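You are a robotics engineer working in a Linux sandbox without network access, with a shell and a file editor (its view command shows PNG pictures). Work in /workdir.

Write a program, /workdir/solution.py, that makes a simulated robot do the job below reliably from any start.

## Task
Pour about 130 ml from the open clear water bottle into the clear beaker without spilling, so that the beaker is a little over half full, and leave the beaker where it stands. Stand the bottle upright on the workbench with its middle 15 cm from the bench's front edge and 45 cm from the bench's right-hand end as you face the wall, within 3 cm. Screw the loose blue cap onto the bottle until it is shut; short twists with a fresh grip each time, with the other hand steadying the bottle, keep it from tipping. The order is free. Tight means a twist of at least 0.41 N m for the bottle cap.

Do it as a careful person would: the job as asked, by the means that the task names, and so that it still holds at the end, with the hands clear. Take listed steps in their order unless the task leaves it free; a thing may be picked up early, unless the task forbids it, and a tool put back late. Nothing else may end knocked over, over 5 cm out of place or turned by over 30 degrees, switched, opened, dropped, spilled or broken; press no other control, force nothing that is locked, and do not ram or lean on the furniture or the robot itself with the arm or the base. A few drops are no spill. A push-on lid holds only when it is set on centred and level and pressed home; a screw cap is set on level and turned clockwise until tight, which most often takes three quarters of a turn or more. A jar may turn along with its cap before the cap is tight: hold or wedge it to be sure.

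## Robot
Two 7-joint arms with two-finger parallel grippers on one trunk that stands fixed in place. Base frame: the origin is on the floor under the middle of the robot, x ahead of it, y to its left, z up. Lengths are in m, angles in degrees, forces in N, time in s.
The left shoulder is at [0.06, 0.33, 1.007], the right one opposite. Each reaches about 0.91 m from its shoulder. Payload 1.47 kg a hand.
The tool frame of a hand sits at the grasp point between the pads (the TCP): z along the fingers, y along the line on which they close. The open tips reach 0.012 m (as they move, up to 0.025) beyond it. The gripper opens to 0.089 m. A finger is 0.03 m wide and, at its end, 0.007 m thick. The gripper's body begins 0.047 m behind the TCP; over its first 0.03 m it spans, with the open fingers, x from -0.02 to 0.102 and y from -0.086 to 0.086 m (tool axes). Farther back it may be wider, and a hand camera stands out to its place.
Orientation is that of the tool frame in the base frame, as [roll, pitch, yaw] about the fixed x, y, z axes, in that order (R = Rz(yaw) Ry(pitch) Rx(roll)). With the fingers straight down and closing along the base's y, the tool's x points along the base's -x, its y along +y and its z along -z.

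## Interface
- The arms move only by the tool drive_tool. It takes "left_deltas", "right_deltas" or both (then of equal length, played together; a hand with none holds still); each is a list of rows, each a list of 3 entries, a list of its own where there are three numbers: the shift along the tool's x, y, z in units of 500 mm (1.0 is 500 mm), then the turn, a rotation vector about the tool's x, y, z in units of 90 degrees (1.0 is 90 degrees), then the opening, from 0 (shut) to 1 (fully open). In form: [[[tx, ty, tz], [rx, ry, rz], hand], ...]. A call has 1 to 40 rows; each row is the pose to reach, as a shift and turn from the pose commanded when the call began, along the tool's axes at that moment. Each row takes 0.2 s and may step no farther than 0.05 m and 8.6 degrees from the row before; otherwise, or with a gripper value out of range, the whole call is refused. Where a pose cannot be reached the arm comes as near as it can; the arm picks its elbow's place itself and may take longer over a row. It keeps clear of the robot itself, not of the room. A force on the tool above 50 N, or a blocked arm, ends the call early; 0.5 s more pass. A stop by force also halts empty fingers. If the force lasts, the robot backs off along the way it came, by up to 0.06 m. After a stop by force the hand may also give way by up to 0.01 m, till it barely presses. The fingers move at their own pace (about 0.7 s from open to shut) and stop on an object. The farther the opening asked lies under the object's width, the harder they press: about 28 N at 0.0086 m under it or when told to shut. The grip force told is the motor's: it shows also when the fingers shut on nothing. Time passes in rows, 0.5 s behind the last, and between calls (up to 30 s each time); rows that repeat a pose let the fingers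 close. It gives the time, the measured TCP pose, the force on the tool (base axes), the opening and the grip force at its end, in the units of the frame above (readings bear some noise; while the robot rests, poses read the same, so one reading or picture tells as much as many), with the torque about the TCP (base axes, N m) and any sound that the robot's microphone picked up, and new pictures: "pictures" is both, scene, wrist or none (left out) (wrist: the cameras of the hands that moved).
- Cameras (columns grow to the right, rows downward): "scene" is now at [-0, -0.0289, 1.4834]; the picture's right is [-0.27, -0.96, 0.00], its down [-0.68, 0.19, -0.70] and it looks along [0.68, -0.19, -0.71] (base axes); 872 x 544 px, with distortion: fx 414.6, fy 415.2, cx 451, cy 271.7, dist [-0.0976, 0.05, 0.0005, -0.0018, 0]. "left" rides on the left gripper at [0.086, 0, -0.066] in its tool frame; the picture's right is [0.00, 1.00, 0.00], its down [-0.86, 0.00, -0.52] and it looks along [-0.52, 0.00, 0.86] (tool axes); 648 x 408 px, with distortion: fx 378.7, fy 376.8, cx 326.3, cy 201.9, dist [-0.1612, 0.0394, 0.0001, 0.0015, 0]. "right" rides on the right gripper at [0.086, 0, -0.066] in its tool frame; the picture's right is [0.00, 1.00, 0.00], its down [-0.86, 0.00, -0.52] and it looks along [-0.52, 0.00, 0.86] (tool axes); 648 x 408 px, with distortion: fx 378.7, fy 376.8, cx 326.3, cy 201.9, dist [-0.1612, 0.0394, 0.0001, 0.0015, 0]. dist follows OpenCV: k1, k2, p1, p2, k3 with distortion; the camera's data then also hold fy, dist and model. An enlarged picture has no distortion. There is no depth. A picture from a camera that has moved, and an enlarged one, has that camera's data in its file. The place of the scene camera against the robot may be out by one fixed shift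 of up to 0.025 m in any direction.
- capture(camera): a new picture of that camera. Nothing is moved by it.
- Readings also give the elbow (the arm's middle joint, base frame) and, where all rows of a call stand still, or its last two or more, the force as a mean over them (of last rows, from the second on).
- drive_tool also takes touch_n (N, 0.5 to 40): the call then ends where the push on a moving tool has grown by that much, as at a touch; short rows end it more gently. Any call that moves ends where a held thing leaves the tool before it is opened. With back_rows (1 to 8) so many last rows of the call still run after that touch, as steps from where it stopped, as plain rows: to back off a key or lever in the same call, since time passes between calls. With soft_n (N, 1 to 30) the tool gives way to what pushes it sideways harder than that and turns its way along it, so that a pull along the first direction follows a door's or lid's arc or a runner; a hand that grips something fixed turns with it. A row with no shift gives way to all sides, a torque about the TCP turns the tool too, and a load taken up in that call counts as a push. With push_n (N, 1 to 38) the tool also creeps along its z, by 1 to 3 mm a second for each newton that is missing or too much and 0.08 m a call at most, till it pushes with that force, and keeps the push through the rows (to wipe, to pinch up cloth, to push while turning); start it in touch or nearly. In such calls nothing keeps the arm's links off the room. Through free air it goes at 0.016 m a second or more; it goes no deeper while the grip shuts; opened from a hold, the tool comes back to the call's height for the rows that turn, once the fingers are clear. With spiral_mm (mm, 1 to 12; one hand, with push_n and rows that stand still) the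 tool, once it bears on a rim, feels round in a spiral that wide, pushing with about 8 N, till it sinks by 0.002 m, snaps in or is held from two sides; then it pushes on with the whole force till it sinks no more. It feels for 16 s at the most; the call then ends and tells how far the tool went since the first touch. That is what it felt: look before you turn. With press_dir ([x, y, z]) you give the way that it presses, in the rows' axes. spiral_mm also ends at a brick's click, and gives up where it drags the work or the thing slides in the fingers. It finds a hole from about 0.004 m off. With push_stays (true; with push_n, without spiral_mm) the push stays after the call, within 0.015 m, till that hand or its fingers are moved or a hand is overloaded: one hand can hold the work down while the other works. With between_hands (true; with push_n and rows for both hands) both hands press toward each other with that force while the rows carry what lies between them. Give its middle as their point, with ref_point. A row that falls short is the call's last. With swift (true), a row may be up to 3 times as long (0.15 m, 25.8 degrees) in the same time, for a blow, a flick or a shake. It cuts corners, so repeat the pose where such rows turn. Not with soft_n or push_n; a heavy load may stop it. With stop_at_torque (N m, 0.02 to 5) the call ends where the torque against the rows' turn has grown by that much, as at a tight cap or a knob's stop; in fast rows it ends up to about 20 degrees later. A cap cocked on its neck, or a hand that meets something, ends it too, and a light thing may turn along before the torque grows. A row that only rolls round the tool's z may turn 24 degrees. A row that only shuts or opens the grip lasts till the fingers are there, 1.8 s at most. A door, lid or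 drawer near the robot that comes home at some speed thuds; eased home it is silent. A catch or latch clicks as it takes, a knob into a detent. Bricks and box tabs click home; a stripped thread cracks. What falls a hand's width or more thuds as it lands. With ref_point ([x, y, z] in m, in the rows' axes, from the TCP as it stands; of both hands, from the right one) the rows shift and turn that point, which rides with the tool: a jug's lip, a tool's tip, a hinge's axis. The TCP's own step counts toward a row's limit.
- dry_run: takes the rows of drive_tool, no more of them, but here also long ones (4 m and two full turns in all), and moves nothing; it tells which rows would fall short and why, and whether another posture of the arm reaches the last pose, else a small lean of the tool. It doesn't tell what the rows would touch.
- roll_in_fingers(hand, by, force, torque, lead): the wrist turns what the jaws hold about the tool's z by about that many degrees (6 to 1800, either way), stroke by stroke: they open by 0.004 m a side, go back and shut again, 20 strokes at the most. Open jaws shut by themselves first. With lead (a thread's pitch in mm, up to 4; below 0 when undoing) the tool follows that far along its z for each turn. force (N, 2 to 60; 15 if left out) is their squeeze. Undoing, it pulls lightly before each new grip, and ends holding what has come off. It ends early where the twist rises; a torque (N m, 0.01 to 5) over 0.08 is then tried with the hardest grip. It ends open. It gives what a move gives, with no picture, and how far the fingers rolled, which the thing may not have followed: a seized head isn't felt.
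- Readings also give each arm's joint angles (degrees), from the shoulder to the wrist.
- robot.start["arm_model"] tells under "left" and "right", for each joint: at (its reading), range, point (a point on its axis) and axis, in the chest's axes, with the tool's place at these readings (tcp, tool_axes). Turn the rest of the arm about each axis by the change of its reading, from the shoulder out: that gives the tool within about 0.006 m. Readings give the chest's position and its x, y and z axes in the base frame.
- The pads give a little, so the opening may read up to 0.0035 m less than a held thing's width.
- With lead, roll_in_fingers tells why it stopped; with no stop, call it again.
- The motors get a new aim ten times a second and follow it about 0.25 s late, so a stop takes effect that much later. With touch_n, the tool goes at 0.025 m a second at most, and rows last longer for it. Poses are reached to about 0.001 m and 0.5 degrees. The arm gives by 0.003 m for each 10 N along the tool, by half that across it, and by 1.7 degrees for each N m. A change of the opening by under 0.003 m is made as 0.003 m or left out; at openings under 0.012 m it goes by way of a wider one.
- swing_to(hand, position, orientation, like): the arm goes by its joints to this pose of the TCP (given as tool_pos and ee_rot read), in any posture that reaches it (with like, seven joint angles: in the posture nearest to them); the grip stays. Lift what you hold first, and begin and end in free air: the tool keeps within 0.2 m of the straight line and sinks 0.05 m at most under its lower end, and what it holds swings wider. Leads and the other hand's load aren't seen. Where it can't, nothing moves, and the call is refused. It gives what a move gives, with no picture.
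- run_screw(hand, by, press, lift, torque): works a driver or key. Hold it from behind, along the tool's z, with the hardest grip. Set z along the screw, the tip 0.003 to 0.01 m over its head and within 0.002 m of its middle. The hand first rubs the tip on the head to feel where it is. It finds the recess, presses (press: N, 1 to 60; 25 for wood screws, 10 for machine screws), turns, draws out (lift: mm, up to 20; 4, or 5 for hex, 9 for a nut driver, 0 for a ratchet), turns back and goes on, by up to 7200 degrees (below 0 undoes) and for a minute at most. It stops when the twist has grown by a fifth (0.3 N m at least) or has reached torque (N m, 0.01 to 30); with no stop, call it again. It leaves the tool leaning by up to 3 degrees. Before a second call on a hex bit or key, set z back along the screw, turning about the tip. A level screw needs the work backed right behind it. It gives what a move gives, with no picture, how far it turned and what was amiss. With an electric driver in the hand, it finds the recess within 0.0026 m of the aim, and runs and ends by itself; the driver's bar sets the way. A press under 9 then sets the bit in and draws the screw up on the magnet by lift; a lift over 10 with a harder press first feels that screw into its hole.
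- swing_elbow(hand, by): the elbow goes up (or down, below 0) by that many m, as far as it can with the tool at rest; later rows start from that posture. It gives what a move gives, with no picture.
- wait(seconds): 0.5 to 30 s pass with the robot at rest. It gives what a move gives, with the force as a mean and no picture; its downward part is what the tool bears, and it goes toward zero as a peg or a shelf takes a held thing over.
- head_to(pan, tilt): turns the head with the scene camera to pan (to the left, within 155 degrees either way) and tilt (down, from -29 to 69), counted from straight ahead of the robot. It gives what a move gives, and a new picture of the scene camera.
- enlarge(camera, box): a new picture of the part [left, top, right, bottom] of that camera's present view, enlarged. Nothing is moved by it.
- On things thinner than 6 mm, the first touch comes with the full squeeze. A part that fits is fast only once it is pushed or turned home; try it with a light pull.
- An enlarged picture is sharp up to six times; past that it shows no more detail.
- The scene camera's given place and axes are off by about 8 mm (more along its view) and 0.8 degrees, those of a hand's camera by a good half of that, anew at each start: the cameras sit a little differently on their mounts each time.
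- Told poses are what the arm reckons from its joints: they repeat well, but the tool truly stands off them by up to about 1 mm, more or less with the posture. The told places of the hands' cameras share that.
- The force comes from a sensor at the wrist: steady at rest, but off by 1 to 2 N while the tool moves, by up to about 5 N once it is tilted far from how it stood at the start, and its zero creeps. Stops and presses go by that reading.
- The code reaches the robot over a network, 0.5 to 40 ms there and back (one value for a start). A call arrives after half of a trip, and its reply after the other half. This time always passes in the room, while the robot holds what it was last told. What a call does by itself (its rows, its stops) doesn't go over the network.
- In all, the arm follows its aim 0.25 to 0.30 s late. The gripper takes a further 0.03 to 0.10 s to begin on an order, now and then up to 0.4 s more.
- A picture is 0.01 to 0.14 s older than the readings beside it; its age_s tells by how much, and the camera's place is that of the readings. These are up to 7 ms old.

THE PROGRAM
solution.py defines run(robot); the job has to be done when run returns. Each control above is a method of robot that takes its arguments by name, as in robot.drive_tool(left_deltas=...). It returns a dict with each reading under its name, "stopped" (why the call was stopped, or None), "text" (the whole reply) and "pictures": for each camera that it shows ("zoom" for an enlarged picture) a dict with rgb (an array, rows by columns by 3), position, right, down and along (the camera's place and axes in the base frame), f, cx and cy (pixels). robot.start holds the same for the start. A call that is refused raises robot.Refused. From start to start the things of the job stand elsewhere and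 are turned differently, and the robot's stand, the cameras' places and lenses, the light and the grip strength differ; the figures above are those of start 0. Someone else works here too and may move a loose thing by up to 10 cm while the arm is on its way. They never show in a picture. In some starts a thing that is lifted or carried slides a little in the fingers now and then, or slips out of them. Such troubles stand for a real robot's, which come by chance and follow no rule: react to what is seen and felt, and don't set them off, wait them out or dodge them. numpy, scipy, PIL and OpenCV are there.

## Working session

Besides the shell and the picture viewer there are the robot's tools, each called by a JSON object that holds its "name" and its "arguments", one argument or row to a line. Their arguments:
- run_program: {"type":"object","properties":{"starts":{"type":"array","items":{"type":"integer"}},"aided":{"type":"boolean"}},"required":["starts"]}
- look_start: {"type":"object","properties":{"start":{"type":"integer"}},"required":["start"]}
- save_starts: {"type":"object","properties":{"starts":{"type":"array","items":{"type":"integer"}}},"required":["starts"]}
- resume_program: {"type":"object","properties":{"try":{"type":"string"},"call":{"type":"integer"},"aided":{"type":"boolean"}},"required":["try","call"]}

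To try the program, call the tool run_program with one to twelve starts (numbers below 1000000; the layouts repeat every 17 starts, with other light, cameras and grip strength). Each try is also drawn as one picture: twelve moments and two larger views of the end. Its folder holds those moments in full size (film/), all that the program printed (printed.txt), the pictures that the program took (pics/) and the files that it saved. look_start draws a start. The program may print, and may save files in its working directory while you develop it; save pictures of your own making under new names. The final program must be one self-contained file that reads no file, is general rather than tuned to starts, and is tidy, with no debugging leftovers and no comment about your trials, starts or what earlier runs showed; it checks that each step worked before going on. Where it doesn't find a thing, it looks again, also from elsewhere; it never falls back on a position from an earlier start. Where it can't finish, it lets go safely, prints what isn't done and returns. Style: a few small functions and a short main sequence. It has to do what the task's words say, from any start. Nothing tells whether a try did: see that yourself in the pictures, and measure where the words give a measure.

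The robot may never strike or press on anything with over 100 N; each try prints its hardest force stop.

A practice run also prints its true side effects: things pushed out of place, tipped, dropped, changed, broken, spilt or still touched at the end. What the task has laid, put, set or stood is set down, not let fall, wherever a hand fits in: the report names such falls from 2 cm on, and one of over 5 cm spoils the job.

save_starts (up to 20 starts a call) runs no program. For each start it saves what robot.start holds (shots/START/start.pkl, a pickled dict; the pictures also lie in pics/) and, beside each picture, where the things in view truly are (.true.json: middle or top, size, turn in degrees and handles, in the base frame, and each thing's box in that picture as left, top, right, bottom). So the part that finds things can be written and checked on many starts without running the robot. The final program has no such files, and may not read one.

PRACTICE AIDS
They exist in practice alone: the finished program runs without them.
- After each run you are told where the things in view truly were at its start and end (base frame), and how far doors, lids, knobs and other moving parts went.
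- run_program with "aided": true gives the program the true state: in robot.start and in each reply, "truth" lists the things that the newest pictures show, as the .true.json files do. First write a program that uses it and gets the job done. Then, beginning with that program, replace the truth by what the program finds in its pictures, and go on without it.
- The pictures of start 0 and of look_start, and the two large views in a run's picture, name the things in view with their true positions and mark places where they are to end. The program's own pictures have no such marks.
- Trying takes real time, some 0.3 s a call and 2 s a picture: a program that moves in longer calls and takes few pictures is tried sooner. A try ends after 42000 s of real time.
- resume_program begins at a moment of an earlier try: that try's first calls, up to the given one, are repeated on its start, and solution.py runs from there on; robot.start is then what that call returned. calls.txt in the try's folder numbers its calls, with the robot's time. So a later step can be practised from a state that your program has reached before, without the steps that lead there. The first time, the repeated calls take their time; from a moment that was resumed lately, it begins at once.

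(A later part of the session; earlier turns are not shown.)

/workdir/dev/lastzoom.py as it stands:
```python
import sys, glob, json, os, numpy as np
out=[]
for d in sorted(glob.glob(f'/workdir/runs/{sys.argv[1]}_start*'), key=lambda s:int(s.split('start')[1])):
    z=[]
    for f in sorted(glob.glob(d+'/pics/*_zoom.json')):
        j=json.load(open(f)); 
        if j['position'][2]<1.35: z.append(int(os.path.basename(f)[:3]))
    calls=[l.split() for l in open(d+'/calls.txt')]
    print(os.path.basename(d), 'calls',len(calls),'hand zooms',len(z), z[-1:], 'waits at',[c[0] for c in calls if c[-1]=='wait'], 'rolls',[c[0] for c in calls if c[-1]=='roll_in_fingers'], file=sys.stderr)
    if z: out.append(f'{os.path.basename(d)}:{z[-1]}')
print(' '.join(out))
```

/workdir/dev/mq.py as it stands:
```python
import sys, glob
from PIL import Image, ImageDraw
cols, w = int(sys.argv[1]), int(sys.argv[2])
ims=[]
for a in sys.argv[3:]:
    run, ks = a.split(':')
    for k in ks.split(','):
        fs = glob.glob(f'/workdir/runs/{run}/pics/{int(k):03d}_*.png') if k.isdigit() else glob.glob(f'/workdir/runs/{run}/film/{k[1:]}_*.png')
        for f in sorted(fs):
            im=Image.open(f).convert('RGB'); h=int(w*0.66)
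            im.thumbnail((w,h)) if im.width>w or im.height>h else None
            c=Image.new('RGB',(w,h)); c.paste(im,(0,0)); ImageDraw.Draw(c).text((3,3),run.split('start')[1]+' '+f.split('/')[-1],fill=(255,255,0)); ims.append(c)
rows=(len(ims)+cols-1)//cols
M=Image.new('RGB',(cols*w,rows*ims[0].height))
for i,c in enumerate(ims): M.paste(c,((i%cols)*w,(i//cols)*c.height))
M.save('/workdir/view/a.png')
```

```bash
cd /workdir/dev; cat p6_cap.py; python -c "
for s in [30001, 30104, 30207, 30310, 30413, 30516, 30619, 30722, 30825, 30928, 31031, 31134]: print(s, s%17)"
```

```text
# ---------------------------------------------------------------- the cap

def look_at_cap(rig, job, axes):
    """Look again from above, and from closer; the cap's axis, or None if it is not where it was."""
    for back, height in ((0.05, 0.14), (0.0, 0.06)):
        move_left(rig, job.cap - back * heading(bearing(SHOULDER["left"], job.cap)) + UP * height, axes)
        seen = find_cap(rig.view("left"), job.cap, 0.12, 0.001)
        if seen is None:
            rest(rig, "left")
            job.cap = search_cap(rig, job)
            return None
        job.cap, moved = on_bench(job, seen[0]), apart(seen[0], job.cap)
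        if moved > 0.02:
            return None
    return seen[1]


def grip_cap(rig, job, place, axes):
    """Come down from above onto the cap, and lift it a little."""
    rig.opening["left"] = 0.7
    move_left(rig, place + UP * 0.03, axes, 0.08)
    rig.move("left", place, speed=0.05)
    rig.grip("left", 0.0)
    if not 0.029 < rig.width("left") < 0.038:
        raise Failed("the cap was not between the fingers")
    job.holding.add("cap")
    rig.shift("left", UP * 0.025, 0.06)


def release_cap(rig, job, spot):
    """Lower the cap by feel onto the bench at spot, and open the fingers."""
    rig.lower("left", spot[2] + 0.012, 3)
    job.cap = spot
    job.holding.discard("cap")
    rig.grip("left", 0.7)
    rig.shift("left", UP * 0.025, 0.06)


def turn_cap_over(rig, job, quarters):
    """Roll the cap over by quarter turns about the line on which the fingers close."""
    start, end = downward(TURNING_YAW, 25), downward(TURNING_YAW, -60)
    for height, hold in [(CAP[1] / 2, [0.001, 0, 0.02]), (CAP[0], [-0.007, 0, 0.018])][-quarters:]:
        grip_cap(rig, job, job.cap + UP * height - start @ hold, start)
        rig.move("left", job.cap + UP * 0.03 - end @ hold, end)
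        release_cap(rig, job, job.cap)
        seen = find_cap(rig.view("left"), job.cap, 0.06, 0.001)
        job.cap = on_bench(job, first_found([seen], "turned cap")[0])
    rig.move("left", job.cap + UP * 0.08, downward(TURNING_YAW))


def take_cap(rig, job):
    """Grip the cap from straight above, once it lies within reach and open side down."""
    for _ in range(7):
        near = left_reaches(rig, job.cap + UP * 0.06, downward(-80))
        axes = downward(-80) if near else downward(bearing(SHOULDER["left"], job.cap) - 30, 22)
        rig.opening["left"] = 1.0
        axis = look_at_cap(rig, job, axes)
        if axis is None:
            continue
        if not axis[2]:
            axes = downward((bearing([0, 0], axis) + 60) % 180 - 240)
        grip_cap(rig, job, job.cap + UP * (0.008 if near else 0.01) - axes[:, 2] * (CAP_GRIP - 0.008), axes)
        if near and axis[2] > 0:
            return
        spot, turning = waiting_place(job), near or not axis[2]
        move_left(rig, rig.pose("left")[0] + spot - job.cap, downward(TURNING_YAW) if turning else axes, 0.12)
        release_cap(rig, job, spot)
        if turning:
            turn_cap_over(rig, job, 2 if axis[2] else 1)
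    raise Failed("the cap could not be picked up")


def waiting_place(job):
    """Where the cap waits for the bottle: to its left, as far onto the bench as the arm allows."""
    spot = work_spot(job) + 0.25 * job.along
    return spot + np.clip(0.6 - apart(spot, SHOULDER["left"]), 0, 0.08) * np.cross(job.along, UP)


def free_left_hand(rig, job):
    """Return a held cap to the bench and bring the hand to rest; look for a cap that got away."""
    if "cap" in job.holding and 0.025 < rig.width("left") < 0.04:
        spot = waiting_place(job)
        if apart(rig.pose("left")[0], job.bottle) < 0.03:
            rig.shift("left", UP * 0.025, 0.04)
        rig.move("left", spot + UP * (rig.pose("left")[0][2] - spot[2]), speed=0.12)
        rig.move("left", spot + UP * (CAP_GRIP + 0.025), speed=0.1)
        release_cap(rig, job, spot)
    rig.grip("left", 1.0)
    rest(rig, "left")
    if "cap" in job.holding:
        job.holding.discard("cap")
        job.cap = search_cap(rig, job)


def fetch_cap(rig, job):
    """Bring the cap low over the bench to its waiting place; again, if it slips from the fingers."""
    for _ in range(3):
        if apart(rig.pose("right")[0], job.cap) < 0.17:
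            carry(rig, job, *beside_beaker(job))
        try:
            take_cap(rig, job)
            rig.move("left", waiting_place(job) + UP * (CAP_GRIP + 0.025), speed=0.12)
            return
        except Failed:
            if "cap" not in job.holding or not holds_bottle(rig):
                raise
            free_left_hand(rig, job)
    raise Failed("the cap kept slipping from the fingers")


def cap_in_hand(rig, view):
    """The foot of the cap in the left hand, in the base frame."""
    place, axes = rig.pose("left")
    slides = np.mgrid[-0.012:0.0121:0.001, 0:1, -0.004:0.0121:0.001].reshape(3, -1).T @ axes.T
    return first_found([find_held(view, place - UP * CAP_GRIP, np.eye(3), CAP, slides)], "cap in the hand")


def look_at_neck(rig, job):
    """Hover over the bottle with the left hand, and see exactly where its neck is."""
    rig.move("left", job.bottle + UP * (BOTTLE_HEIGHT + CAP_GRIP + 0.04), downward(-120), 0.12)
    view = rig.view("left")
    foot = find_bottle(view, job.bottle, 0.02, 0.001, job.capped)
    job.bottle = on_bench(job, first_found([foot], "bottle's neck"))
    return view


def seat_cap(rig, job):
    """Line the cap up with the bottle's collar by eye, and set it onto the neck by feel."""
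    rig.move("left", waiting_place(job) + UP * (BOTTLE_HEIGHT + CAP_GRIP + 0.035), speed=0.06)
    for _ in range(3):
        view = look_at_neck(rig, job)
        hold = rig.pose("left")[0] - cap_in_hand(rig, view)
        mouth = job.bottle + hold + UP * BOTTLE_HEIGHT
        rig.move("left", mouth + UP * 0.006, speed=0.04)
        rig.lower("left", mouth[2] - 0.016, 3)
        if mouth[2] - rig.pose("left")[0][2] < 0.006:
            rig.drive("left", [rig.pose("left")] * 3, push_n=5, spiral_mm=3)
        if mouth[2] - rig.pose("left")[0][2] >= 0.006:
            job.holding.discard("cap")
            job.capped, job.twisted = True, 0.0
            return
        rig.shift("left", UP * 0.02, 0.04)
    raise Failed("the cap did not go onto the neck")


def screw_cap(rig, job):
    """Twist the seated cap on, with a fresh grip for each stroke; take it off if it jams or only spins."""
    rig.grip("left", 0.55)
    rig.move("left", job.bottle + UP * (BOTTLE_HEIGHT + 0.018), speed=0.03)
    reply = rig.call("roll_in_fingers", hand="left", by=900, force=15, torque=TWIST, lead=3)
    job.twisted += abs(float(reply["fingers rolled"]))
    if "torque" in (reply["stopped"] or "") and job.twisted > LEAST_TURN:
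        return
    rig.call("roll_in_fingers", hand="left", by=-450, force=15, torque=2 * TWIST, lead=-3)
    rig.grip("left", 0.0)
    place, axes = rig.pose("left")
    if not rig.drive("left", [(place + UP * rise, axes) for rise in (0.005, 0.01, 0.015, 0.02)], touch_n=4):
        job.capped = False
        job.holding.add("cap")
    raise Failed("the cap did not run onto its thread")


def leave_cap(rig):
    """Open, rise, and unwind the wrist, however far the twisting has taken it."""
    rig.grip("left", 1.0)
    rig.shift("left", UP * 0.03, 0.06)
    place, axes = rig.pose("left")
    wound = rig.now["left_joint angles"][-1] - POSTURE["left"][-1]
    rig.move("left", place, axes @ turn(UP * np.clip(0.75 * wound, -170, 170)))


def cap_bottle(rig, job):
    """Hold the bottle on the bench with the right hand, and screw the cap on with the left."""
    if "bottle" not in job.holding:
        take_bottle(rig, job)
    if not job.capped:
        fetch_cap(rig, job)
    regrip(rig, job, LOW_GRIP)
    if job.capped:
        look_at_neck(rig, job)
    else:
        seat_cap(rig, job)
    screw_cap(rig, job)
    leave_cap(rig)
    look_at_neck(rig, job)
    rest(rig, "left")


# ---------------------------------------------------------------- the whole job

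def stand_bottle(rig, job):
    """Set the bottle down at its place, and see that it stands there."""
    goal = job.place(GOAL_FROM_FRONT, GOAL_FROM_END)
    for _ in range(3):
        if "bottle" not in job.holding:
            take_bottle(rig, job)
        move_bottle(rig, job, goal)
        release_bottle(rig, job)
        look_at_bottle(rig, job, bearing([0, 0], rig.pose("right")[1][:, 2]), 0.11, 0.19)
        if apart(job.bottle, goal) < 0.015:
            rest(rig, "right")
            return
    raise Failed("the bottle does not stand at its place")


def put_down_bottle(rig, job):
    """Stand a held bottle on the bench, also one that has slipped and hangs by its neck."""
    rig.call("wait", seconds=1)
    if 0.02 < rig.width("right") < 0.075:
        if rig.width("right") < 0.05:
            job.ring = np.zeros(3)
        place, axes = rig.pose("right")
        inside = min((place - job.corner) @ side for side in (job.along, np.cross(job.along, UP))) > 0.04
        free = inside and room(job, place, bearing([0, 0], axes[:, 2]), 0.0) > 0.025
        if not free and apart(place, job.bottle) > 0.015:
            carry(rig, job, work_spot(job), easy_yaw(work_spot(job)))
        set_down(rig, job)
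    if rig.opening["right"] < 1:
        release_bottle(rig, job)


def let_go(rig, job):
    """Stop any pouring, put down what the hands hold and bring them to rest."""
    with suppress(*rig.troubles):
        if rig.opening["right"] < 1 and rig.pose("right")[1][2, 0] < 0.99:
            right_bottle(rig, job)
    with suppress(*rig.troubles):
        free_left_hand(rig, job)
    for _ in range(3):
        with suppress(*rig.troubles):
            put_down_bottle(rig, job)
            rest(rig, "right")
            return


def attempt(step, rig, job):
    """Do a step, starting afresh when it fails; returns the last trouble if it never works."""
    for _ in range(8):
        try:
            return step(rig, job)
        except rig.troubles as trouble:
            reason = str(trouble)
            if step is not survey:
                let_go(rig, job)
    return reason


def run(robot):
    rig, job = Rig(robot), Job()
    steps = [(survey, "finding the things"), (pour, "pouring the water"),
             (cap_bottle, "capping the bottle"), (stand_bottle, "standing the bottle at its place")]
    for done, (step, _) in enumerate(steps):
        reason = attempt(step, rig, job)
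        if reason:
            print(f"Stopped, as {reason}. Not done: {', '.join(name for _, name in steps[done:])}.")
            return
    print(f"Done: about {job.poured:.0f} ml poured, the cap tight and the bottle at its place.")
30001 13
30104 14
30207 15
30310 16
30413 0
30516 1
30619 2
30722 3
30825 4
30928 5
31031 6
31134 7
```

{"name": "run_program", "arguments": {
  "starts": [30001,30104,30207,30310,30413,30516,30619,30722,30825,30928,31031,31134]
}}

```text
start 30001: the program ran to its end; ended at 215 s after 140 calls; force stops 0; side effects: none; picture: runs/032_start30001/film.png
truly, at the start (base frame, m): water bottle middle [0.613, -0.03, 0.944], turned 162.0 degrees; beaker middle [0.75, -0.158, 0.893], turned -4.0 degrees; workbench middle [0.95, 0.65, 0.425], turned -90.0 degrees
truly, at the end (base frame, m): water bottle middle [0.701, 0.116, 0.944], turned 174.0 degrees; beaker middle [0.75, -0.158, 0.893], turned -4.0 degrees; workbench middle [0.95, 0.65, 0.425], turned -90.0 degrees; bottle cap middle [0.701, 0.116, 1.034], turned -41.0 degrees
truly, parts that move: solder spool turns from 0 (shut) to 360 (open) degrees: -0 at the start, -0 to -0 on the way, -0 at the end; left bay's plus spring slides from 0 (shut) to 2 (open) mm: -0 at the start, -0 to -0 on the way, -0 at the end; right bay's plus spring slides from 0 (shut) to 2 (open) mm: -0 at the start, -0 to -0 on the way, -0 at the end; servo tester switch turns from -12 (shut) to 12 (open) degrees: -12 at the start, -12 to -12 on the way, -12 at the end; encoder knob turns from 0 (shut) to 360 (open) degrees: 0 at the start, 0 to 0 on the way, 0 at the end; station switch turns from -12 (shut) to 12 (open) degrees: -12 at the start, -12 to -12 on the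 way, -12 at the end; temperature dial turns from -100 (shut) to 100 (open) degrees: 0 at the start, 0 to 0 on the way, 0 at the end
Done: about 128 ml poured, the cap tight and the bottle at its place.

start 30104: the program ran to its end; ended at 300 s after 194 calls; force stops 0; side effects: none; picture: runs/032_start30104/film.png
truly, at the start (base frame, m): water bottle middle [0.612, 0.031, 0.944], turned -126.0 degrees; beaker middle [0.583, -0.072, 0.893], turned 24.0 degrees; workbench middle [0.9, 0.7, 0.425], turned -90.0 degrees
truly, at the end (base frame, m): water bottle middle [0.648, 0.161, 0.944], turned -120.0 degrees; beaker middle [0.583, -0.072, 0.893], turned 24.0 degrees; workbench middle [0.9, 0.7, 0.425], turned -90.0 degrees; bottle cap middle [0.648, 0.161, 1.034], turned -42.0 degrees
truly, parts that move: solder spool turns from 0 (shut) to 360 (open) degrees: -0 at the start, -0 to -0 on the way, -0 at the end; right bay's plus spring slides from 0 (shut) to 2 (open) mm: -0 at the start, -0 to -0 on the way, -0 at the end; left bay's plus spring slides from 0 (shut) to 2 (open) mm: -0 at the start, -0 to -0 on the way, -0 at the end; servo tester switch turns from -12 (shut) to 12 (open) degrees: -12 at the start, -12 to -12 on the way, -12 at the end; servo tester dial turns from -90 (shut) to 90 (open) degrees: 0 at the start, 0 to 0 on the way, 0 at the end; encoder knob turns from 0 (shut) to 360 (open) degrees: 0 at the start, 0 to 0 on the way, 0 at the end; station switch turns from -12 (shut) to 12 (open) degrees: -12 at the start, -12 to -12 on the way, -12 at the end
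Done: about 130 ml poured, the cap tight and the bottle at its place.

start 30207: the program ran to its end; ended at 231 s after 140 calls; force stops 0; side effects: none; picture: runs/032_start30207/film.png
truly, at the start (base frame, m): water bottle middle [0.728, 0.005, 0.944], turned 170.0 degrees; beaker middle [0.633, -0.193, 0.893], turned 178.0 degrees; workbench middle [0.95, 0.65, 0.425], turned -90.0 degrees
truly, at the end (base frame, m): water bottle middle [0.703, 0.11, 0.944], turned 174.0 degrees; beaker middle [0.633, -0.193, 0.893], turned 178.0 degrees; workbench middle [0.95, 0.65, 0.425], turned -90.0 degrees; bottle cap middle [0.703, 0.11, 1.034], turned -43.0 degrees
truly, parts that move: solder spool turns from 0 (shut) to 360 (open) degrees: -0 at the start, -0 to -0 on the way, -0 at the end; temperature dial turns from -100 (shut) to 100 (open) degrees: 0 at the start, 0 to 0 on the way, 0 at the end; left bay's plus spring slides from 0 (shut) to 2 (open) mm: -0 at the start, -0 to -0 on the way, -0 at the end; right bay's plus spring slides from 0 (shut) to 2 (open) mm: -0 at the start, -0 to -0 on the way, -0 at the end; servo tester switch turns from -12 (shut) to 12 (open) degrees: -12 at the start, -12 to -12 on the way, -12 at the end; servo tester dial turns from -90 (shut) to 90 (open) degrees: 0 at the start, 0 to 0 on the way, 0 at the end; encoder knob turns from 0 (shut) to 360 (open) degrees: 0 at the start, 0 to 0 on the way, 0 at the end; station switch turns from -12 (shut) to 12 (open) degrees: -12 at the start, -12 to -12 on the way, -12 at the end
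Done: about 130 ml poured, the cap tight and the bottle at its place.

start 30310: the program ran to its end; ended at 217 s after 138 calls; force stops 0; side effects: none; picture: runs/032_start30310/film.png
truly, at the start (base frame, m): water bottle middle [0.663, 0.074, 0.944], turned -43.0 degrees; beaker middle [0.633, -0.19, 0.893], turned -120.0 degrees; workbench middle [0.95, 0.7, 0.425], turned -90.0 degrees
truly, at the end (base frame, m): water bottle middle [0.696, 0.163, 0.944], turned -36.0 degrees; beaker middle [0.633, -0.19, 0.893], turned -120.0 degrees; workbench middle [0.95, 0.7, 0.425], turned -90.0 degrees; bottle cap middle [0.696, 0.163, 1.034], turned -39.0 degrees
truly, parts that move: solder spool turns from 0 (shut) to 360 (open) degrees: -0 at the start, -0 to -0 on the way, -0 at the end; left bay's plus spring slides from 0 (shut) to 2 (open) mm: -0 at the start, -0 to -0 on the way, -0 at the end; right bay's plus spring slides from 0 (shut) to 2 (open) mm: -0 at the start, -0 to -0 on the way, -0 at the end; servo tester switch turns from -12 (shut) to 12 (open) degrees: -12 at the start, -12 to -12 on the way, -12 at the end; encoder knob turns from 0 (shut) to 360 (open) degrees: 0 at the start, 0 to 0 on the way, 0 at the end; station switch turns from -12 (shut) to 12 (open) degrees: -12 at the start, -12 to -12 on the way, -12 at the end
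Done: about 128 ml poured, the cap tight and the bottle at its place.

start 30413: the program ran to its end; ended at 219 s after 141 calls; force stops 0; side effects: none; picture: runs/032_start30413/film.png
truly, at the start (base frame, m): water bottle middle [0.599, 0.051, 0.944], turned 29.0 degrees; beaker middle [0.607, -0.21, 0.893], turned 145.0 degrees; workbench middle [0.95, 0.7, 0.425], turned -90.0 degrees
truly, at the end (base frame, m): water bottle middle [0.701, 0.165, 0.944], turned 28.0 degrees; beaker middle [0.607, -0.21, 0.893], turned 145.0 degrees; workbench middle [0.95, 0.7, 0.425], turned -90.0 degrees; bottle cap middle [0.701, 0.165, 1.034], turned -40.0 degrees
truly, parts that move: solder spool turns from 0 (shut) to 360 (open) degrees: -0 at the start, -0 to -0 on the way, -0 at the end; right bay's plus spring slides from 0 (shut) to 2 (open) mm: -0 at the start, -0 to -0 on the way, -0 at the end; left bay's plus spring slides from 0 (shut) to 2 (open) mm: -0 at the start, -0 to -0 on the way, -0 at the end; servo tester switch turns from -12 (shut) to 12 (open) degrees: -12 at the start, -12 to -12 on the way, -12 at the end; servo tester dial turns from -90 (shut) to 90 (open) degrees: 0 at the start, 0 to 0 on the way, 0 at the end; encoder knob turns from 0 (shut) to 360 (open) degrees: 0 at the start, 0 to 0 on the way, 0 at the end; station switch turns from -12 (shut) to 12 (open) degrees: -12 at the start, -12 to -12 on the way, -12 at the end; temperature dial turns from -100 (shut) to 100 (open) degrees: 0 at the start, 0 to 0 on the way, 0 at the end
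Done: about 134 ml poured, the cap tight and the bottle at its place.

start 30516: the program ran to its end; ended at 260 s after 159 calls; force stops 0; side effects: none; picture: runs/032_start30516/film.png
truly, at the start (base frame, m): water bottle middle [0.593, -0.046, 0.944], turned 149.0 degrees; beaker middle [0.62, -0.341, 0.893], turned 40.0 degrees; workbench middle [0.9, 0.6, 0.425], turned -90.0 degrees
truly, at the end (base frame, m): water bottle middle [0.652, 0.063, 0.944], turned 144.0 degrees; beaker middle [0.62, -0.341, 0.893], turned 40.0 degrees; workbench middle [0.9, 0.6, 0.425], turned -90.0 degrees; bottle cap middle [0.652, 0.063, 1.034], turned -44.0 degrees
truly, parts that move: solder spool turns from 0 (shut) to 360 (open) degrees: -0 at the start, -0 to -0 on the way, -0 at the end; temperature dial turns from -100 (shut) to 100 (open) degrees: 0 at the start, 0 to 0 on the way, 0 at the end; right bay's plus spring slides from 0 (shut) to 2 (open) mm: -0 at the start, -0 to -0 on the way, -0 at the end; servo tester switch turns from -12 (shut) to 12 (open) degrees: -12 at the start, -12 to -12 on the way, -12 at the end; servo tester dial turns from -90 (shut) to 90 (open) degrees: 0 at the start, 0 to 0 on the way, 0 at the end; station switch turns from -12 (shut) to 12 (open) degrees: -12 at the start, -12 to -12 on the way, -12 at the end
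Done: about 133 ml poured, the cap tight and the bottle at its place.

start 30619: the program ran to its end; ended at 213 s after 138 calls; force stops 0; side effects: none; picture: runs/032_start30619/film.png
truly, at the start (base frame, m): water bottle middle [0.682, 0.008, 0.944], turned 44.0 degrees; beaker middle [0.647, -0.109, 0.893], turned -79.0 degrees; workbench middle [0.95, 0.65, 0.425], turned -90.0 degrees
truly, at the end (base frame, m): water bottle middle [0.696, 0.114, 0.944], turned 76.0 degrees; beaker middle [0.647, -0.109, 0.893], turned -79.0 degrees; workbench middle [0.95, 0.65, 0.425], turned -90.0 degrees; bottle cap middle [0.696, 0.114, 1.034], turned -42.0 degrees
truly, parts that move: solder spool turns from 0 (shut) to 360 (open) degrees: -0 at the start, -0 to -0 on the way, -0 at the end; temperature dial turns from -100 (shut) to 100 (open) degrees: 0 at the start, 0 to 0 on the way, 0 at the end; right bay's plus spring slides from 0 (shut) to 2 (open) mm: -0 at the start, -0 to -0 on the way, -0 at the end; left bay's plus spring slides from 0 (shut) to 2 (open) mm: -0 at the start, -0 to -0 on the way, -0 at the end; servo tester switch turns from -12 (shut) to 12 (open) degrees: -12 at the start, -12 to -12 on the way, -12 at the end; servo tester dial turns from -90 (shut) to 90 (open) degrees: 0 at the start, 0 to 0 on the way, 0 at the end; station switch turns from -12 (shut) to 12 (open) degrees: -12 at the start, -12 to -12 on the way, -12 at the end
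Done: about 129 ml poured, the cap tight and the bottle at its place.

start 30722: the program ran to its end; ended at 215 s after 141 calls; force stops 0; side effects: none; picture: runs/032_start30722/film.png
truly, at the start (base frame, m): water bottle middle [0.612, -0.022, 0.944], turned -17.0 degrees; beaker middle [0.608, -0.163, 0.893], turned -117.0 degrees; workbench middle [0.95, 0.6, 0.425], turned -90.0 degrees
truly, at the end (base frame, m): water bottle middle [0.694, 0.061, 0.944], turned -9.0 degrees; beaker middle [0.608, -0.163, 0.893], turned -117.0 degrees; workbench middle [0.95, 0.6, 0.425], turned -90.0 degrees; bottle cap middle [0.694, 0.061, 1.034], turned -45.0 degrees
truly, parts that move: solder spool turns from 0 (shut) to 360 (open) degrees: -0 at the start, -0 to -0 on the way, -0 at the end; right bay's plus spring slides from 0 (shut) to 2 (open) mm: -0 at the start, -0 to -0 on the way, -0 at the end; left bay's plus spring slides from 0 (shut) to 2 (open) mm: -0 at the start, -0 to -0 on the way, -0 at the end; servo tester switch turns from -12 (shut) to 12 (open) degrees: -12 at the start, -12 to -12 on the way, -12 at the end; station switch turns from -12 (shut) to 12 (open) degrees: -12 at the start, -12 to -12 on the way, -12 at the end
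Done: about 128 ml poured, the cap tight and the bottle at its place.

start 30825: the program ran to its end; ended at 218 s after 142 calls; force stops 0; side effects: none; picture: runs/032_start30825/film.png
truly, at the start (base frame, m): water bottle middle [0.637, 0.009, 0.944], turned 95.0 degrees; beaker middle [0.827, -0.184, 0.893], turned -106.0 degrees; workbench middle [1.0, 0.7, 0.425], turned -90.0 degrees
truly, at the end (base frame, m): water bottle middle [0.751, 0.162, 0.944], turned 101.0 degrees; beaker middle [0.827, -0.184, 0.893], turned -106.0 degrees; workbench middle [1.0, 0.7, 0.425], turned -90.0 degrees; bottle cap middle [0.751, 0.162, 1.034], turned -39.0 degrees
truly, parts that move: solder spool turns from 0 (shut) to 360 (open) degrees: -0 at the start, -0 to -0 on the way, -0 at the end; right bay's plus spring slides from 0 (shut) to 2 (open) mm: -0 at the start, -0 to -0 on the way, -0 at the end; left bay's plus spring slides from 0 (shut) to 2 (open) mm: -0 at the start, -0 to -0 on the way, -0 at the end; servo tester switch turns from -12 (shut) to 12 (open) degrees: -12 at the start, -12 to -12 on the way, -12 at the end; encoder knob turns from 0 (shut) to 360 (open) degrees: 0 at the start, 0 to 0 on the way, 0 at the end; station switch turns from -12 (shut) to 12 (open) degrees: -12 at the start, -12 to -12 on the way, -12 at the end
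Done: about 133 ml poured, the cap tight and the bottle at its place.

start 30928: the program ran to its end; ended at 238 s after 152 calls; force stops 0; side effects: none; picture: runs/032_start30928/film.png
truly, at the start (base frame, m): water bottle middle [0.676, -0.047, 0.944], turned 179.0 degrees; beaker middle [0.679, -0.143, 0.893], turned -105.0 degrees; workbench middle [0.9, 0.65, 0.425], turned -90.0 degrees; bottle cap middle [0.64, 0.23, 0.858], turned -90.0 degrees
truly, at the end (base frame, m): water bottle middle [0.656, 0.108, 0.944], turned -168.0 degrees; beaker middle [0.679, -0.143, 0.893], turned -105.0 degrees; workbench middle [0.9, 0.65, 0.425], turned -90.0 degrees; bottle cap middle [0.656, 0.108, 1.034], turned -42.0 degrees
truly, parts that move: solder spool turns from 0 (shut) to 360 (open) degrees: -0 at the start, -0 to -0 on the way, -0 at the end; left bay's plus spring slides from 0 (shut) to 2 (open) mm: -0 at the start, -0 to -0 on the way, -0 at the end; temperature dial turns from -100 (shut) to 100 (open) degrees: 0 at the start, 0 to 0 on the way, 0 at the end; right bay's plus spring slides from 0 (shut) to 2 (open) mm: -0 at the start, -0 to -0 on the way, -0 at the end; servo tester switch turns from -12 (shut) to 12 (open) degrees: -12 at the start, -12 to -12 on the way, -12 at the end; encoder knob turns from 0 (shut) to 360 (open) degrees: 0 at the start, 0 to 0 on the way, 0 at the end; station switch turns from -12 (shut) to 12 (open) degrees: -12 at the start, -12 to -12 on the way, -12 at the end
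Done: about 128 ml poured, the cap tight and the bottle at its place.

start 31031: the program ran to its end; ended at 219 s after 142 calls; force stops 0; side effects: none; picture: runs/032_start31031/film.png
truly, at the start (base frame, m): water bottle middle [0.673, 0.037, 0.944], turned 44.0 degrees; beaker middle [0.651, -0.269, 0.893], turned -116.0 degrees; workbench middle [0.95, 0.65, 0.425], turned -90.0 degrees
truly, at the end (base frame, m): water bottle middle [0.699, 0.113, 0.944], turned 48.0 degrees; beaker middle [0.651, -0.269, 0.893], turned -116.0 degrees; workbench middle [0.95, 0.65, 0.425], turned -90.0 degrees; bottle cap middle [0.699, 0.113, 1.034], turned -44.0 degrees
truly, parts that move: solder spool turns from 0 (shut) to 360 (open) degrees: -0 at the start, -0 to -0 on the way, -0 at the end; left bay's plus spring slides from 0 (shut) to 2 (open) mm: -0 at the start, -0 to -0 on the way, -0 at the end; right bay's plus spring slides from 0 (shut) to 2 (open) mm: -0 at the start, -0 to -0 on the way, -0 at the end; servo tester switch turns from -12 (shut) to 12 (open) degrees: -12 at the start, -12 to -12 on the way, -12 at the end; servo tester dial turns from -90 (shut) to 90 (open) degrees: 0 at the start, 0 to 0 on the way, 0 at the end; encoder knob turns from 0 (shut) to 360 (open) degrees: 0 at the start, 0 to 0 on the way, 0 at the end; station switch turns from -12 (shut) to 12 (open) degrees: -12 at the start, -12 to -12 on the way, -12 at the end
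Done: about 136 ml poured, the cap tight and the bottle at its place.

start 31134: the program ran to its end; ended at 212 s after 141 calls; force stops 0; side effects: none; picture: runs/032_start31134/film.png
truly, at the start (base frame, m): water bottle middle [0.769, 0.007, 0.944], turned 25.0 degrees; beaker middle [0.7, -0.11, 0.893], turned 121.0 degrees; workbench middle [1.0, 0.7, 0.425], turned -90.0 degrees
truly, at the end (base frame, m): water bottle middle [0.748, 0.165, 0.944], turned 55.0 degrees; beaker middle [0.7, -0.11, 0.893], turned 121.0 degrees; workbench middle [1.0, 0.7, 0.425], turned -90.0 degrees; bottle cap middle [0.748, 0.165, 1.034], turned -38.0 degrees
truly, parts that move: solder spool turns from 0 (shut) to 360 (open) degrees: -0 at the start, -0 to -0 on the way, -0 at the end; temperature dial turns from -100 (shut) to 100 (open) degrees: 0 at the start, 0 to 0 on the way, 0 at the end; right bay's plus spring slides from 0 (shut) to 2 (open) mm: -0 at the start, -0 to -0 on the way, -0 at the end; left bay's plus spring slides from 0 (shut) to 2 (open) mm: -0 at the start, -0 to -0 on the way, -0 at the end; servo tester switch turns from -12 (shut) to 12 (open) degrees: -12 at the start, -12 to -12 on the way, -12 at the end; servo tester dial turns from -90 (shut) to 90 (open) degrees: 0 at the start, 0 to 0 on the way, 0 at the end; encoder knob turns from 0 (shut) to 360 (open) degrees: 0 at the start, 0 to 0 on the way, 0 at the end; station switch turns from -12 (shut) to 12 (open) degrees: -12 at the start, -12 to -12 on the way, -12 at the end
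Done: about 134 ml poured, the cap tight and the bottle at its place.
```

```bash
cd /workdir; python dev/mq.py 4 470 $(python dev/lastzoom.py 032); md5sum solution.py dev/final_c.py
```

```text
0966de19f73c1069dc4ae066272f9b2f  solution.py
0966de19f73c1069dc4ae066272f9b2f  dev/final_c.py032_start30001 calls 140 hand zooms 20 [100] waits at [] rolls ['123']
032_start30104 calls 194 hand zooms 21 [120] waits at ['135'] rolls ['177']
032_start30207 calls 140 hand zooms 20 [99] waits at [] rolls ['123']
032_start30310 calls 138 hand zooms 20 [99] waits at [] rolls ['121']
032_start30413 calls 141 hand zooms 21 [103] waits at [] rolls ['124']
032_start30516 calls 159 hand zooms 21 [103] waits at [] rolls ['142']
032_start30619 calls 138 hand zooms 20 [98] waits at [] rolls ['121']
032_start30722 calls 141 hand zooms 20 [97] waits at [] rolls ['124']
032_start30825 calls 142 hand zooms 20 [104] waits at [] rolls ['125']
032_start30928 calls 152 hand zooms 20 [115] waits at [] rolls ['135']
032_start31031 calls 142 hand zooms 21 [103] waits at [] rolls ['125']
032_start31134 calls 141 hand zooms 21 [101] waits at [] rolls ['124']
```

View /workdir/view/a.png

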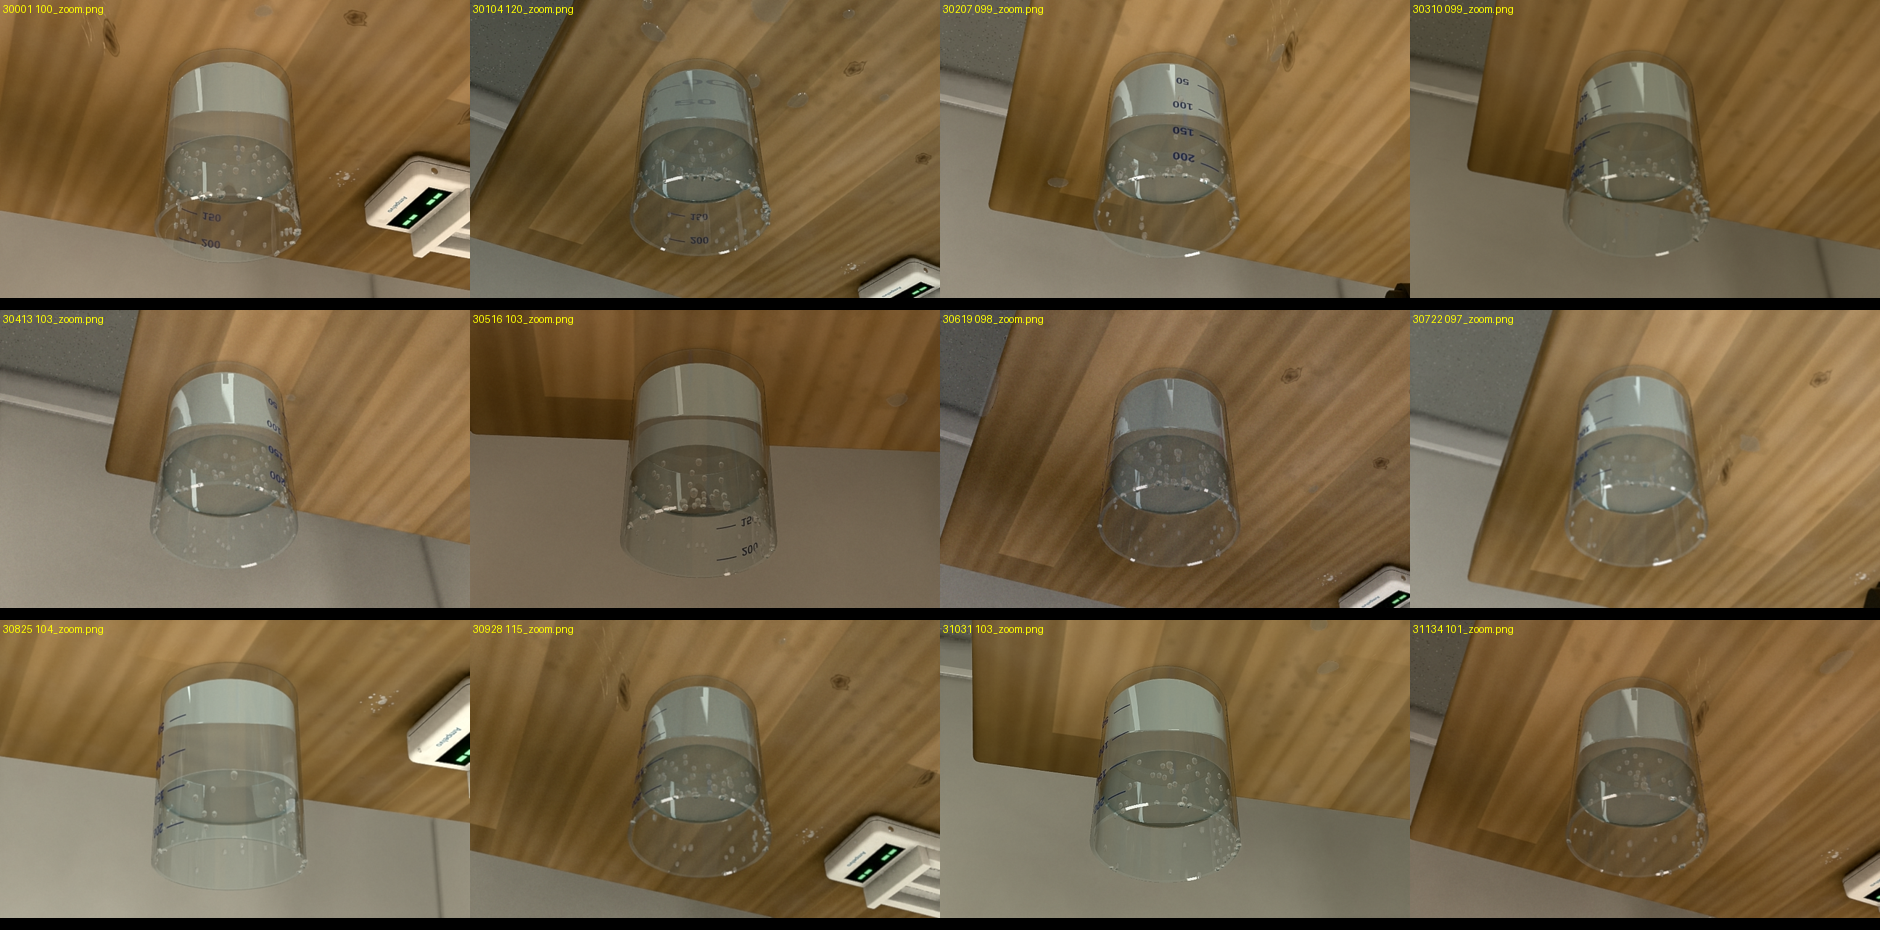

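View /workdir/runs/032_start30104/film.png

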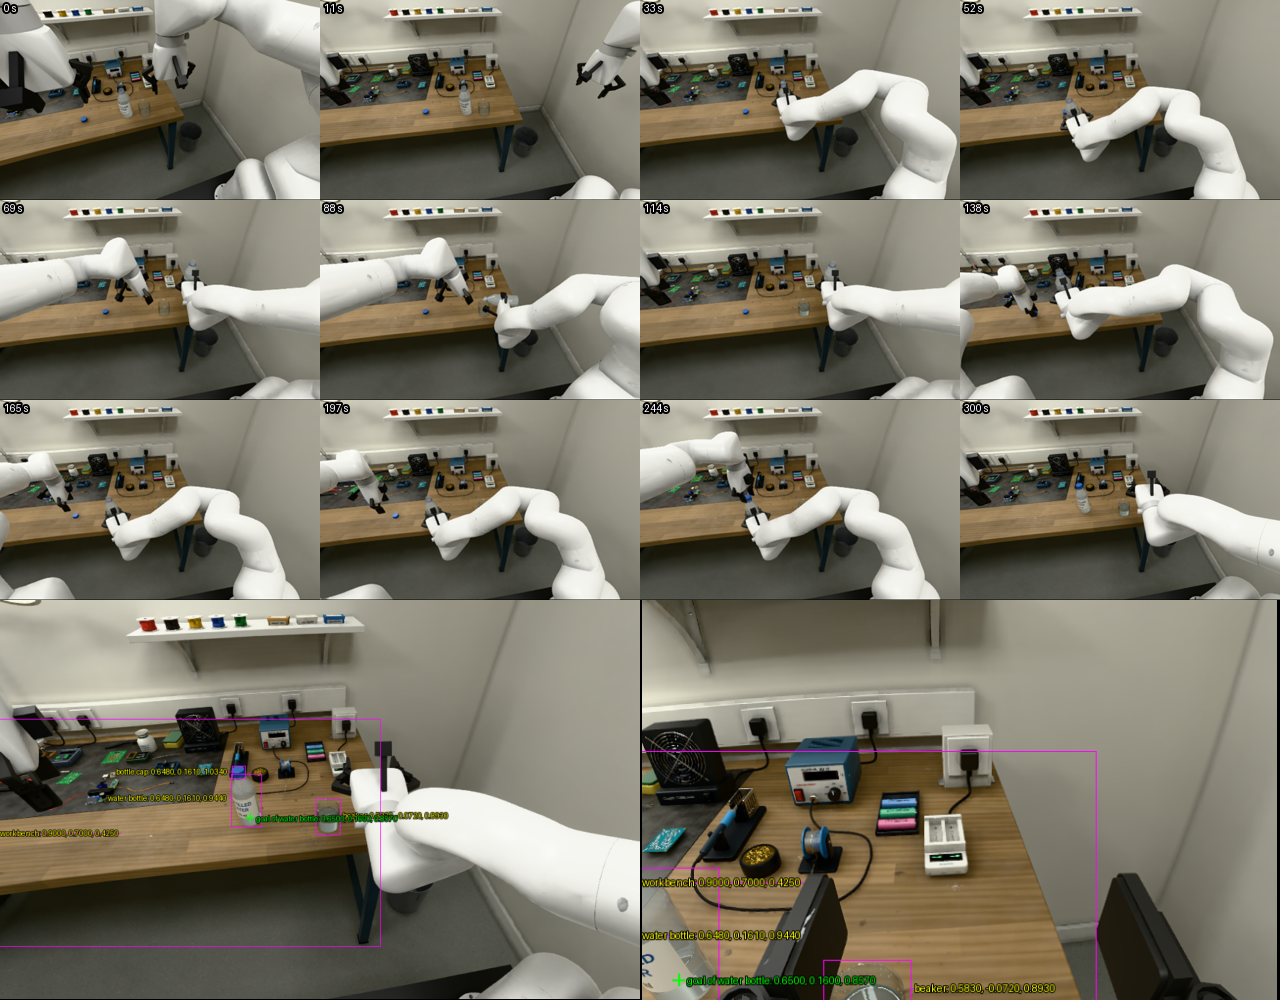

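```bash
cd /workdir; sed -n 100,194p runs/032_start30104/calls.txt | cut -c1-150; echo; sed -n 95,145p runs/032_start30516/calls.txt | cut -c1-150
```

```text
100 103.2 s enlarge
101 105.3 s drive_tool
102 109.3 s drive_tool
103 109.3 s enlarge
104 114.3 s drive_tool
105 114.3 s dry_run
106 118.3 s drive_tool
107 118.3 s capture
108 120.4 s drive_tool
109 120.4 s capture
110 121.8 s drive_tool
111 123.8 s drive_tool
112 125.1 s drive_tool
113 126.9 s drive_tool
114 130.2 s drive_tool
115 130.3 s dry_run
116 131.7 s drive_tool
117 137.8 s drive_tool
118 140.2 s drive_tool
119 146.7 s drive_tool
120 147.8 s drive_tool
121 149.1 s drive_tool
122 151.7 s drive_tool
123 153.9 s drive_tool
124 153.9 s capture
125 154.2 s dry_run
126 156.2 s drive_tool
127 156.2 s capture
128 159.0 s drive_tool
129 160.9 s drive_tool
130 163.2 s drive_tool
131 164.7 s drive_tool
132 167.1 s drive_tool
133 170.2 s drive_tool
134 170.3 s enlarge
135 171.9 s wait
136 173.0 s drive_tool
137 174.3 s drive_tool
138 176.9 s drive_tool
139 179.1 s drive_tool
140 183.2 s drive_tool
141 187.2 s drive_tool
142 187.2 s capture
143 187.5 s dry_run
144 189.5 s drive_tool
145 189.5 s capture
146 192.4 s drive_tool
147 193.7 s drive_tool
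148 193.8 s dry_run
149 197.3 s drive_tool
150 197.3 s capture
151 199.4 s drive_tool
152 199.4 s capture
153 200.8 s drive_tool
154 202.8 s drive_tool
155 204.1 s drive_tool
156 205.9 s drive_tool
157 207.3 s drive_tool
158 208.3 s drive_tool
159 209.7 s drive_tool
160 212.2 s drive_tool
161 214.4 s drive_tool
162 214.4 s capture
163 214.7 s dry_run
164 216.7 s drive_tool
165 216.7 s capture
166 219.5 s drive_tool
167 220.9 s drive_tool
168 226.8 s drive_tool
169 231.2 s drive_tool
170 231.2 s capture
171 233.5 s drive_tool
172 235.0 s drive_tool
173 236.0 s drive_tool
174 242.5 s drive_tool
175 243.7 s drive_tool
176 245.0 s drive_tool
177 271.1 s roll_in_fingers
178 272.5 s drive_tool
179 274.2 s drive_tool
180 277.0 s drive_tool
181 278.6 s drive_tool
182 278.6 s capture
183 282.2 s drive_tool
184 282.2 s dry_run
185 283.8 s drive_tool
186 286.2 s drive_tool
187 288.1 s drive_tool
188 289.2 s drive_tool
189 290.3 s drive_tool
190 292.9 s drive_tool
191 294.6 s drive_tool
192 294.7 s capture
193 296.5 s drive_tool
194 300.3 s drive_tool

95 98.3 s capture
96 100.4 s drive_tool
97 100.4 s capture
98 101.8 s drive_tool
99 103.8 s drive_tool
100 105.2 s drive_tool
101 107.0 s drive_tool
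102 110.1 s drive_tool
103 111.7 s drive_tool
104 114.7 s drive_tool
105 118.0 s drive_tool
106 118.1 s enlarge
107 118.2 s dry_run
108 121.7 s drive_tool
109 121.8 s capture
110 123.8 s drive_tool
111 123.8 s capture
112 125.2 s drive_tool
113 127.2 s drive_tool
114 128.6 s drive_tool
115 130.4 s drive_tool
116 132.6 s drive_tool
117 132.6 s dry_run
118 133.9 s drive_tool
119 142.5 s drive_tool
120 143.7 s drive_tool
121 146.1 s drive_tool
122 152.4 s drive_tool
123 153.5 s drive_tool
124 154.9 s drive_tool
125 157.4 s drive_tool
126 159.6 s drive_tool
127 159.7 s capture
128 159.9 s dry_run
129 161.9 s drive_tool
130 161.9 s capture
131 164.7 s drive_tool
132 166.1 s drive_tool
133 172.1 s drive_tool
134 176.5 s drive_tool
135 176.5 s capture
136 178.9 s drive_tool
137 180.4 s drive_tool
138 181.4 s drive_tool
139 199.3 s drive_tool
140 200.9 s drive_tool
141 202.3 s drive_tool
142 228.7 s roll_in_fingers
143 230.1 s drive_tool
144 231.9 s drive_tool
145 236.6 s drive_tool
```

```bash
cd /workdir; ls runs/032_start30104 runs/032_start30104/pics | tr '\n' ' '; echo; ls runs/032_start30104/film; ls runs/032_start30516/pics | tr '\n' ' '; cat dev/mq.py
```

```text
runs/032_start30104: calls.txt film film.png pics printed.txt solution.py  runs/032_start30104/pics: 000_left.json 000_left.png 000_right.json 000_right.png 000_scene.json 000_scene.png 004_left.json 004_left.png 005_right.json 005_right.png 006_scene.json 006_scene.png 007_scene.json 007_scene.png 008_zoom.json 008_zoom.png 009_zoom.json 009_zoom.png 010_zoom.json 010_zoom.png 013_right.json 013_right.png 014_right.json 014_right.png 018_right.json 018_right.png 022_right.json 022_right.png 036_right.json 036_right.png 039_right.json 039_right.png 047_right.json 047_right.png 051_zoom.json 051_zoom.png 052_right.json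 052_right.png 054_right.json 054_right.png 057_right.json 057_right.png 058_zoom.json 058_zoom.png 060_right.json 060_right.png 061_zoom.json 061_zoom.png 063_right.json 063_right.png 064_zoom.json 064_zoom.png 066_right.json 066_right.png 067_zoom.json 067_zoom.png 070_right.json 070_right.png 071_zoom.json 071_zoom.png 073_right.json 073_right.png 074_zoom.json 074_zoom.png 076_right.json 076_right.png 077_zoom.json 077_zoom.png 079_right.json 079_right.png 080_zoom.json 080_zoom.png 083_right.json 083_right.png 084_zoom.json 084_zoom.png 086_right.json 086_right.png 087_zoom.json 087_zoom.png 089_right.json 089_right.png 090_zoom.json 090_zoom.png 092_right.json 092_right.png 093_zoom.json 093_zoom.png 096_right.json 096_right.png 097_zoom.json 097_zoom.png 099_right.json 099_right.png 100_zoom.json 100_zoom.png 102_right.json 102_right.png 103_zoom.json 103_zoom.png 105_right.json 105_right.png 106_zoom.json 106_zoom.png 109_right.json 109_right.png 110_zoom.json 110_zoom.png 112_right.json 112_right.png 113_zoom.json 113_zoom.png 115_right.json 115_right.png 116_zoom.json 116_zoom.png 120_zoom.json 120_zoom.png 125_left.json 125_left.png 128_left.json 128_left.png 146_right.json 146_right.png 150_right.json 150_right.png 158_zoom.json 158_zoom.png 168_right.json 168_right.png 171_right.json 171_right.png 177_left.json 177_left.png 179_left.json 179_left.png 190_right.json 190_right.png 193_right.json 193_right.png 200_left.json 200_left.png 214_left.json 214_left.png 225_right.json 225_right.png 
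00_0s.png
01_11s.png
02_33s.png
03_52s.png
04_69s.png
05_88s.png
06_114s.png
07_138s.png
08_165s.png
09_197s.png
10_244s.png
11_300s.png
000_left.json 000_left.png 000_right.json 000_right.png 000_scene.json 000_scene.png 004_left.json 004_left.png 005_right.json 005_right.png 006_scene.json 006_scene.png 007_scene.json 007_scene.png 008_zoom.json 008_zoom.png 009_zoom.json 009_zoom.png 010_zoom.json 010_zoom.png 012_right.json 012_right.png 013_right.json 013_right.png 017_right.json 017_right.png 020_right.json 020_right.png 028_right.json 028_right.png 034_zoom.json 034_zoom.png 035_right.json 035_right.png 037_right.json 037_right.png 040_right.json 040_right.png 041_zoom.json 041_zoom.png 043_right.json 043_right.png 044_zoom.json 044_zoom.png 046_right.json 046_right.png 047_zoom.json 047_zoom.png 049_right.json 049_right.png 050_zoom.json 050_zoom.png 053_right.json 053_right.png 054_zoom.json 054_zoom.png 056_right.json 056_right.png 057_zoom.json 057_zoom.png 059_right.json 059_right.png 060_zoom.json 060_zoom.png 062_right.json 062_right.png 063_zoom.json 063_zoom.png 066_right.json 066_right.png 067_zoom.json 067_zoom.png 069_right.json 069_right.png 070_zoom.json 070_zoom.png 072_right.json 072_right.png 073_zoom.json 073_zoom.png 075_right.json 075_right.png 076_zoom.json 076_zoom.png 079_right.json 079_right.png 080_zoom.json 080_zoom.png 082_right.json 082_right.png 083_zoom.json 083_zoom.png 085_right.json 085_right.png 086_zoom.json 086_zoom.png 088_right.json 088_right.png 089_zoom.json 089_zoom.png 092_right.json 092_right.png 093_zoom.json 093_zoom.png 095_right.json 095_right.png 096_zoom.json 096_zoom.png 098_right.json 098_right.png 099_zoom.json 099_zoom.png 103_zoom.json 103_zoom.png 108_left.json 108_left.png 111_left.json 111_left.png 122_zoom.json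 122_zoom.png 126_left.json 126_left.png 128_left.json 128_left.png 147_right.json 147_right.png 151_right.json 151_right.png 157_left.json 157_left.png 172_left.json 172_left.png 184_right.json 184_right.png import sys, glob
from PIL import Image, ImageDraw
cols, w = int(sys.argv[1]), int(sys.argv[2])
ims=[]
for a in sys.argv[3:]:
    run, ks = a.split(':')
    for k in ks.split(','):
        fs = glob.glob(f'/workdir/runs/{run}/pics/{int(k):03d}_*.png') if k.isdigit() else glob.glob(f'/workdir/runs/{run}/film/{k[1:]}_*.png')
        for f in sorted(fs):
            im=Image.open(f).convert('RGB'); h=int(w*0.66)
            im.thumbnail((w,h)) if im.width>w or im.height>h else None
            c=Image.new('RGB',(w,h)); c.paste(im,(0,0)); ImageDraw.Draw(c).text((3,3),run.split('start')[1]+' '+f.split('/')[-1],fill=(255,255,0)); ims.append(c)
rows=(len(ims)+cols-1)//cols
M=Image.new('RGB',(cols*w,rows*ims[0].height))
for i,c in enumerate(ims): M.paste(c,((i%cols)*w,(i//cols)*c.height))
M.save('/workdir/view/a.png')
```

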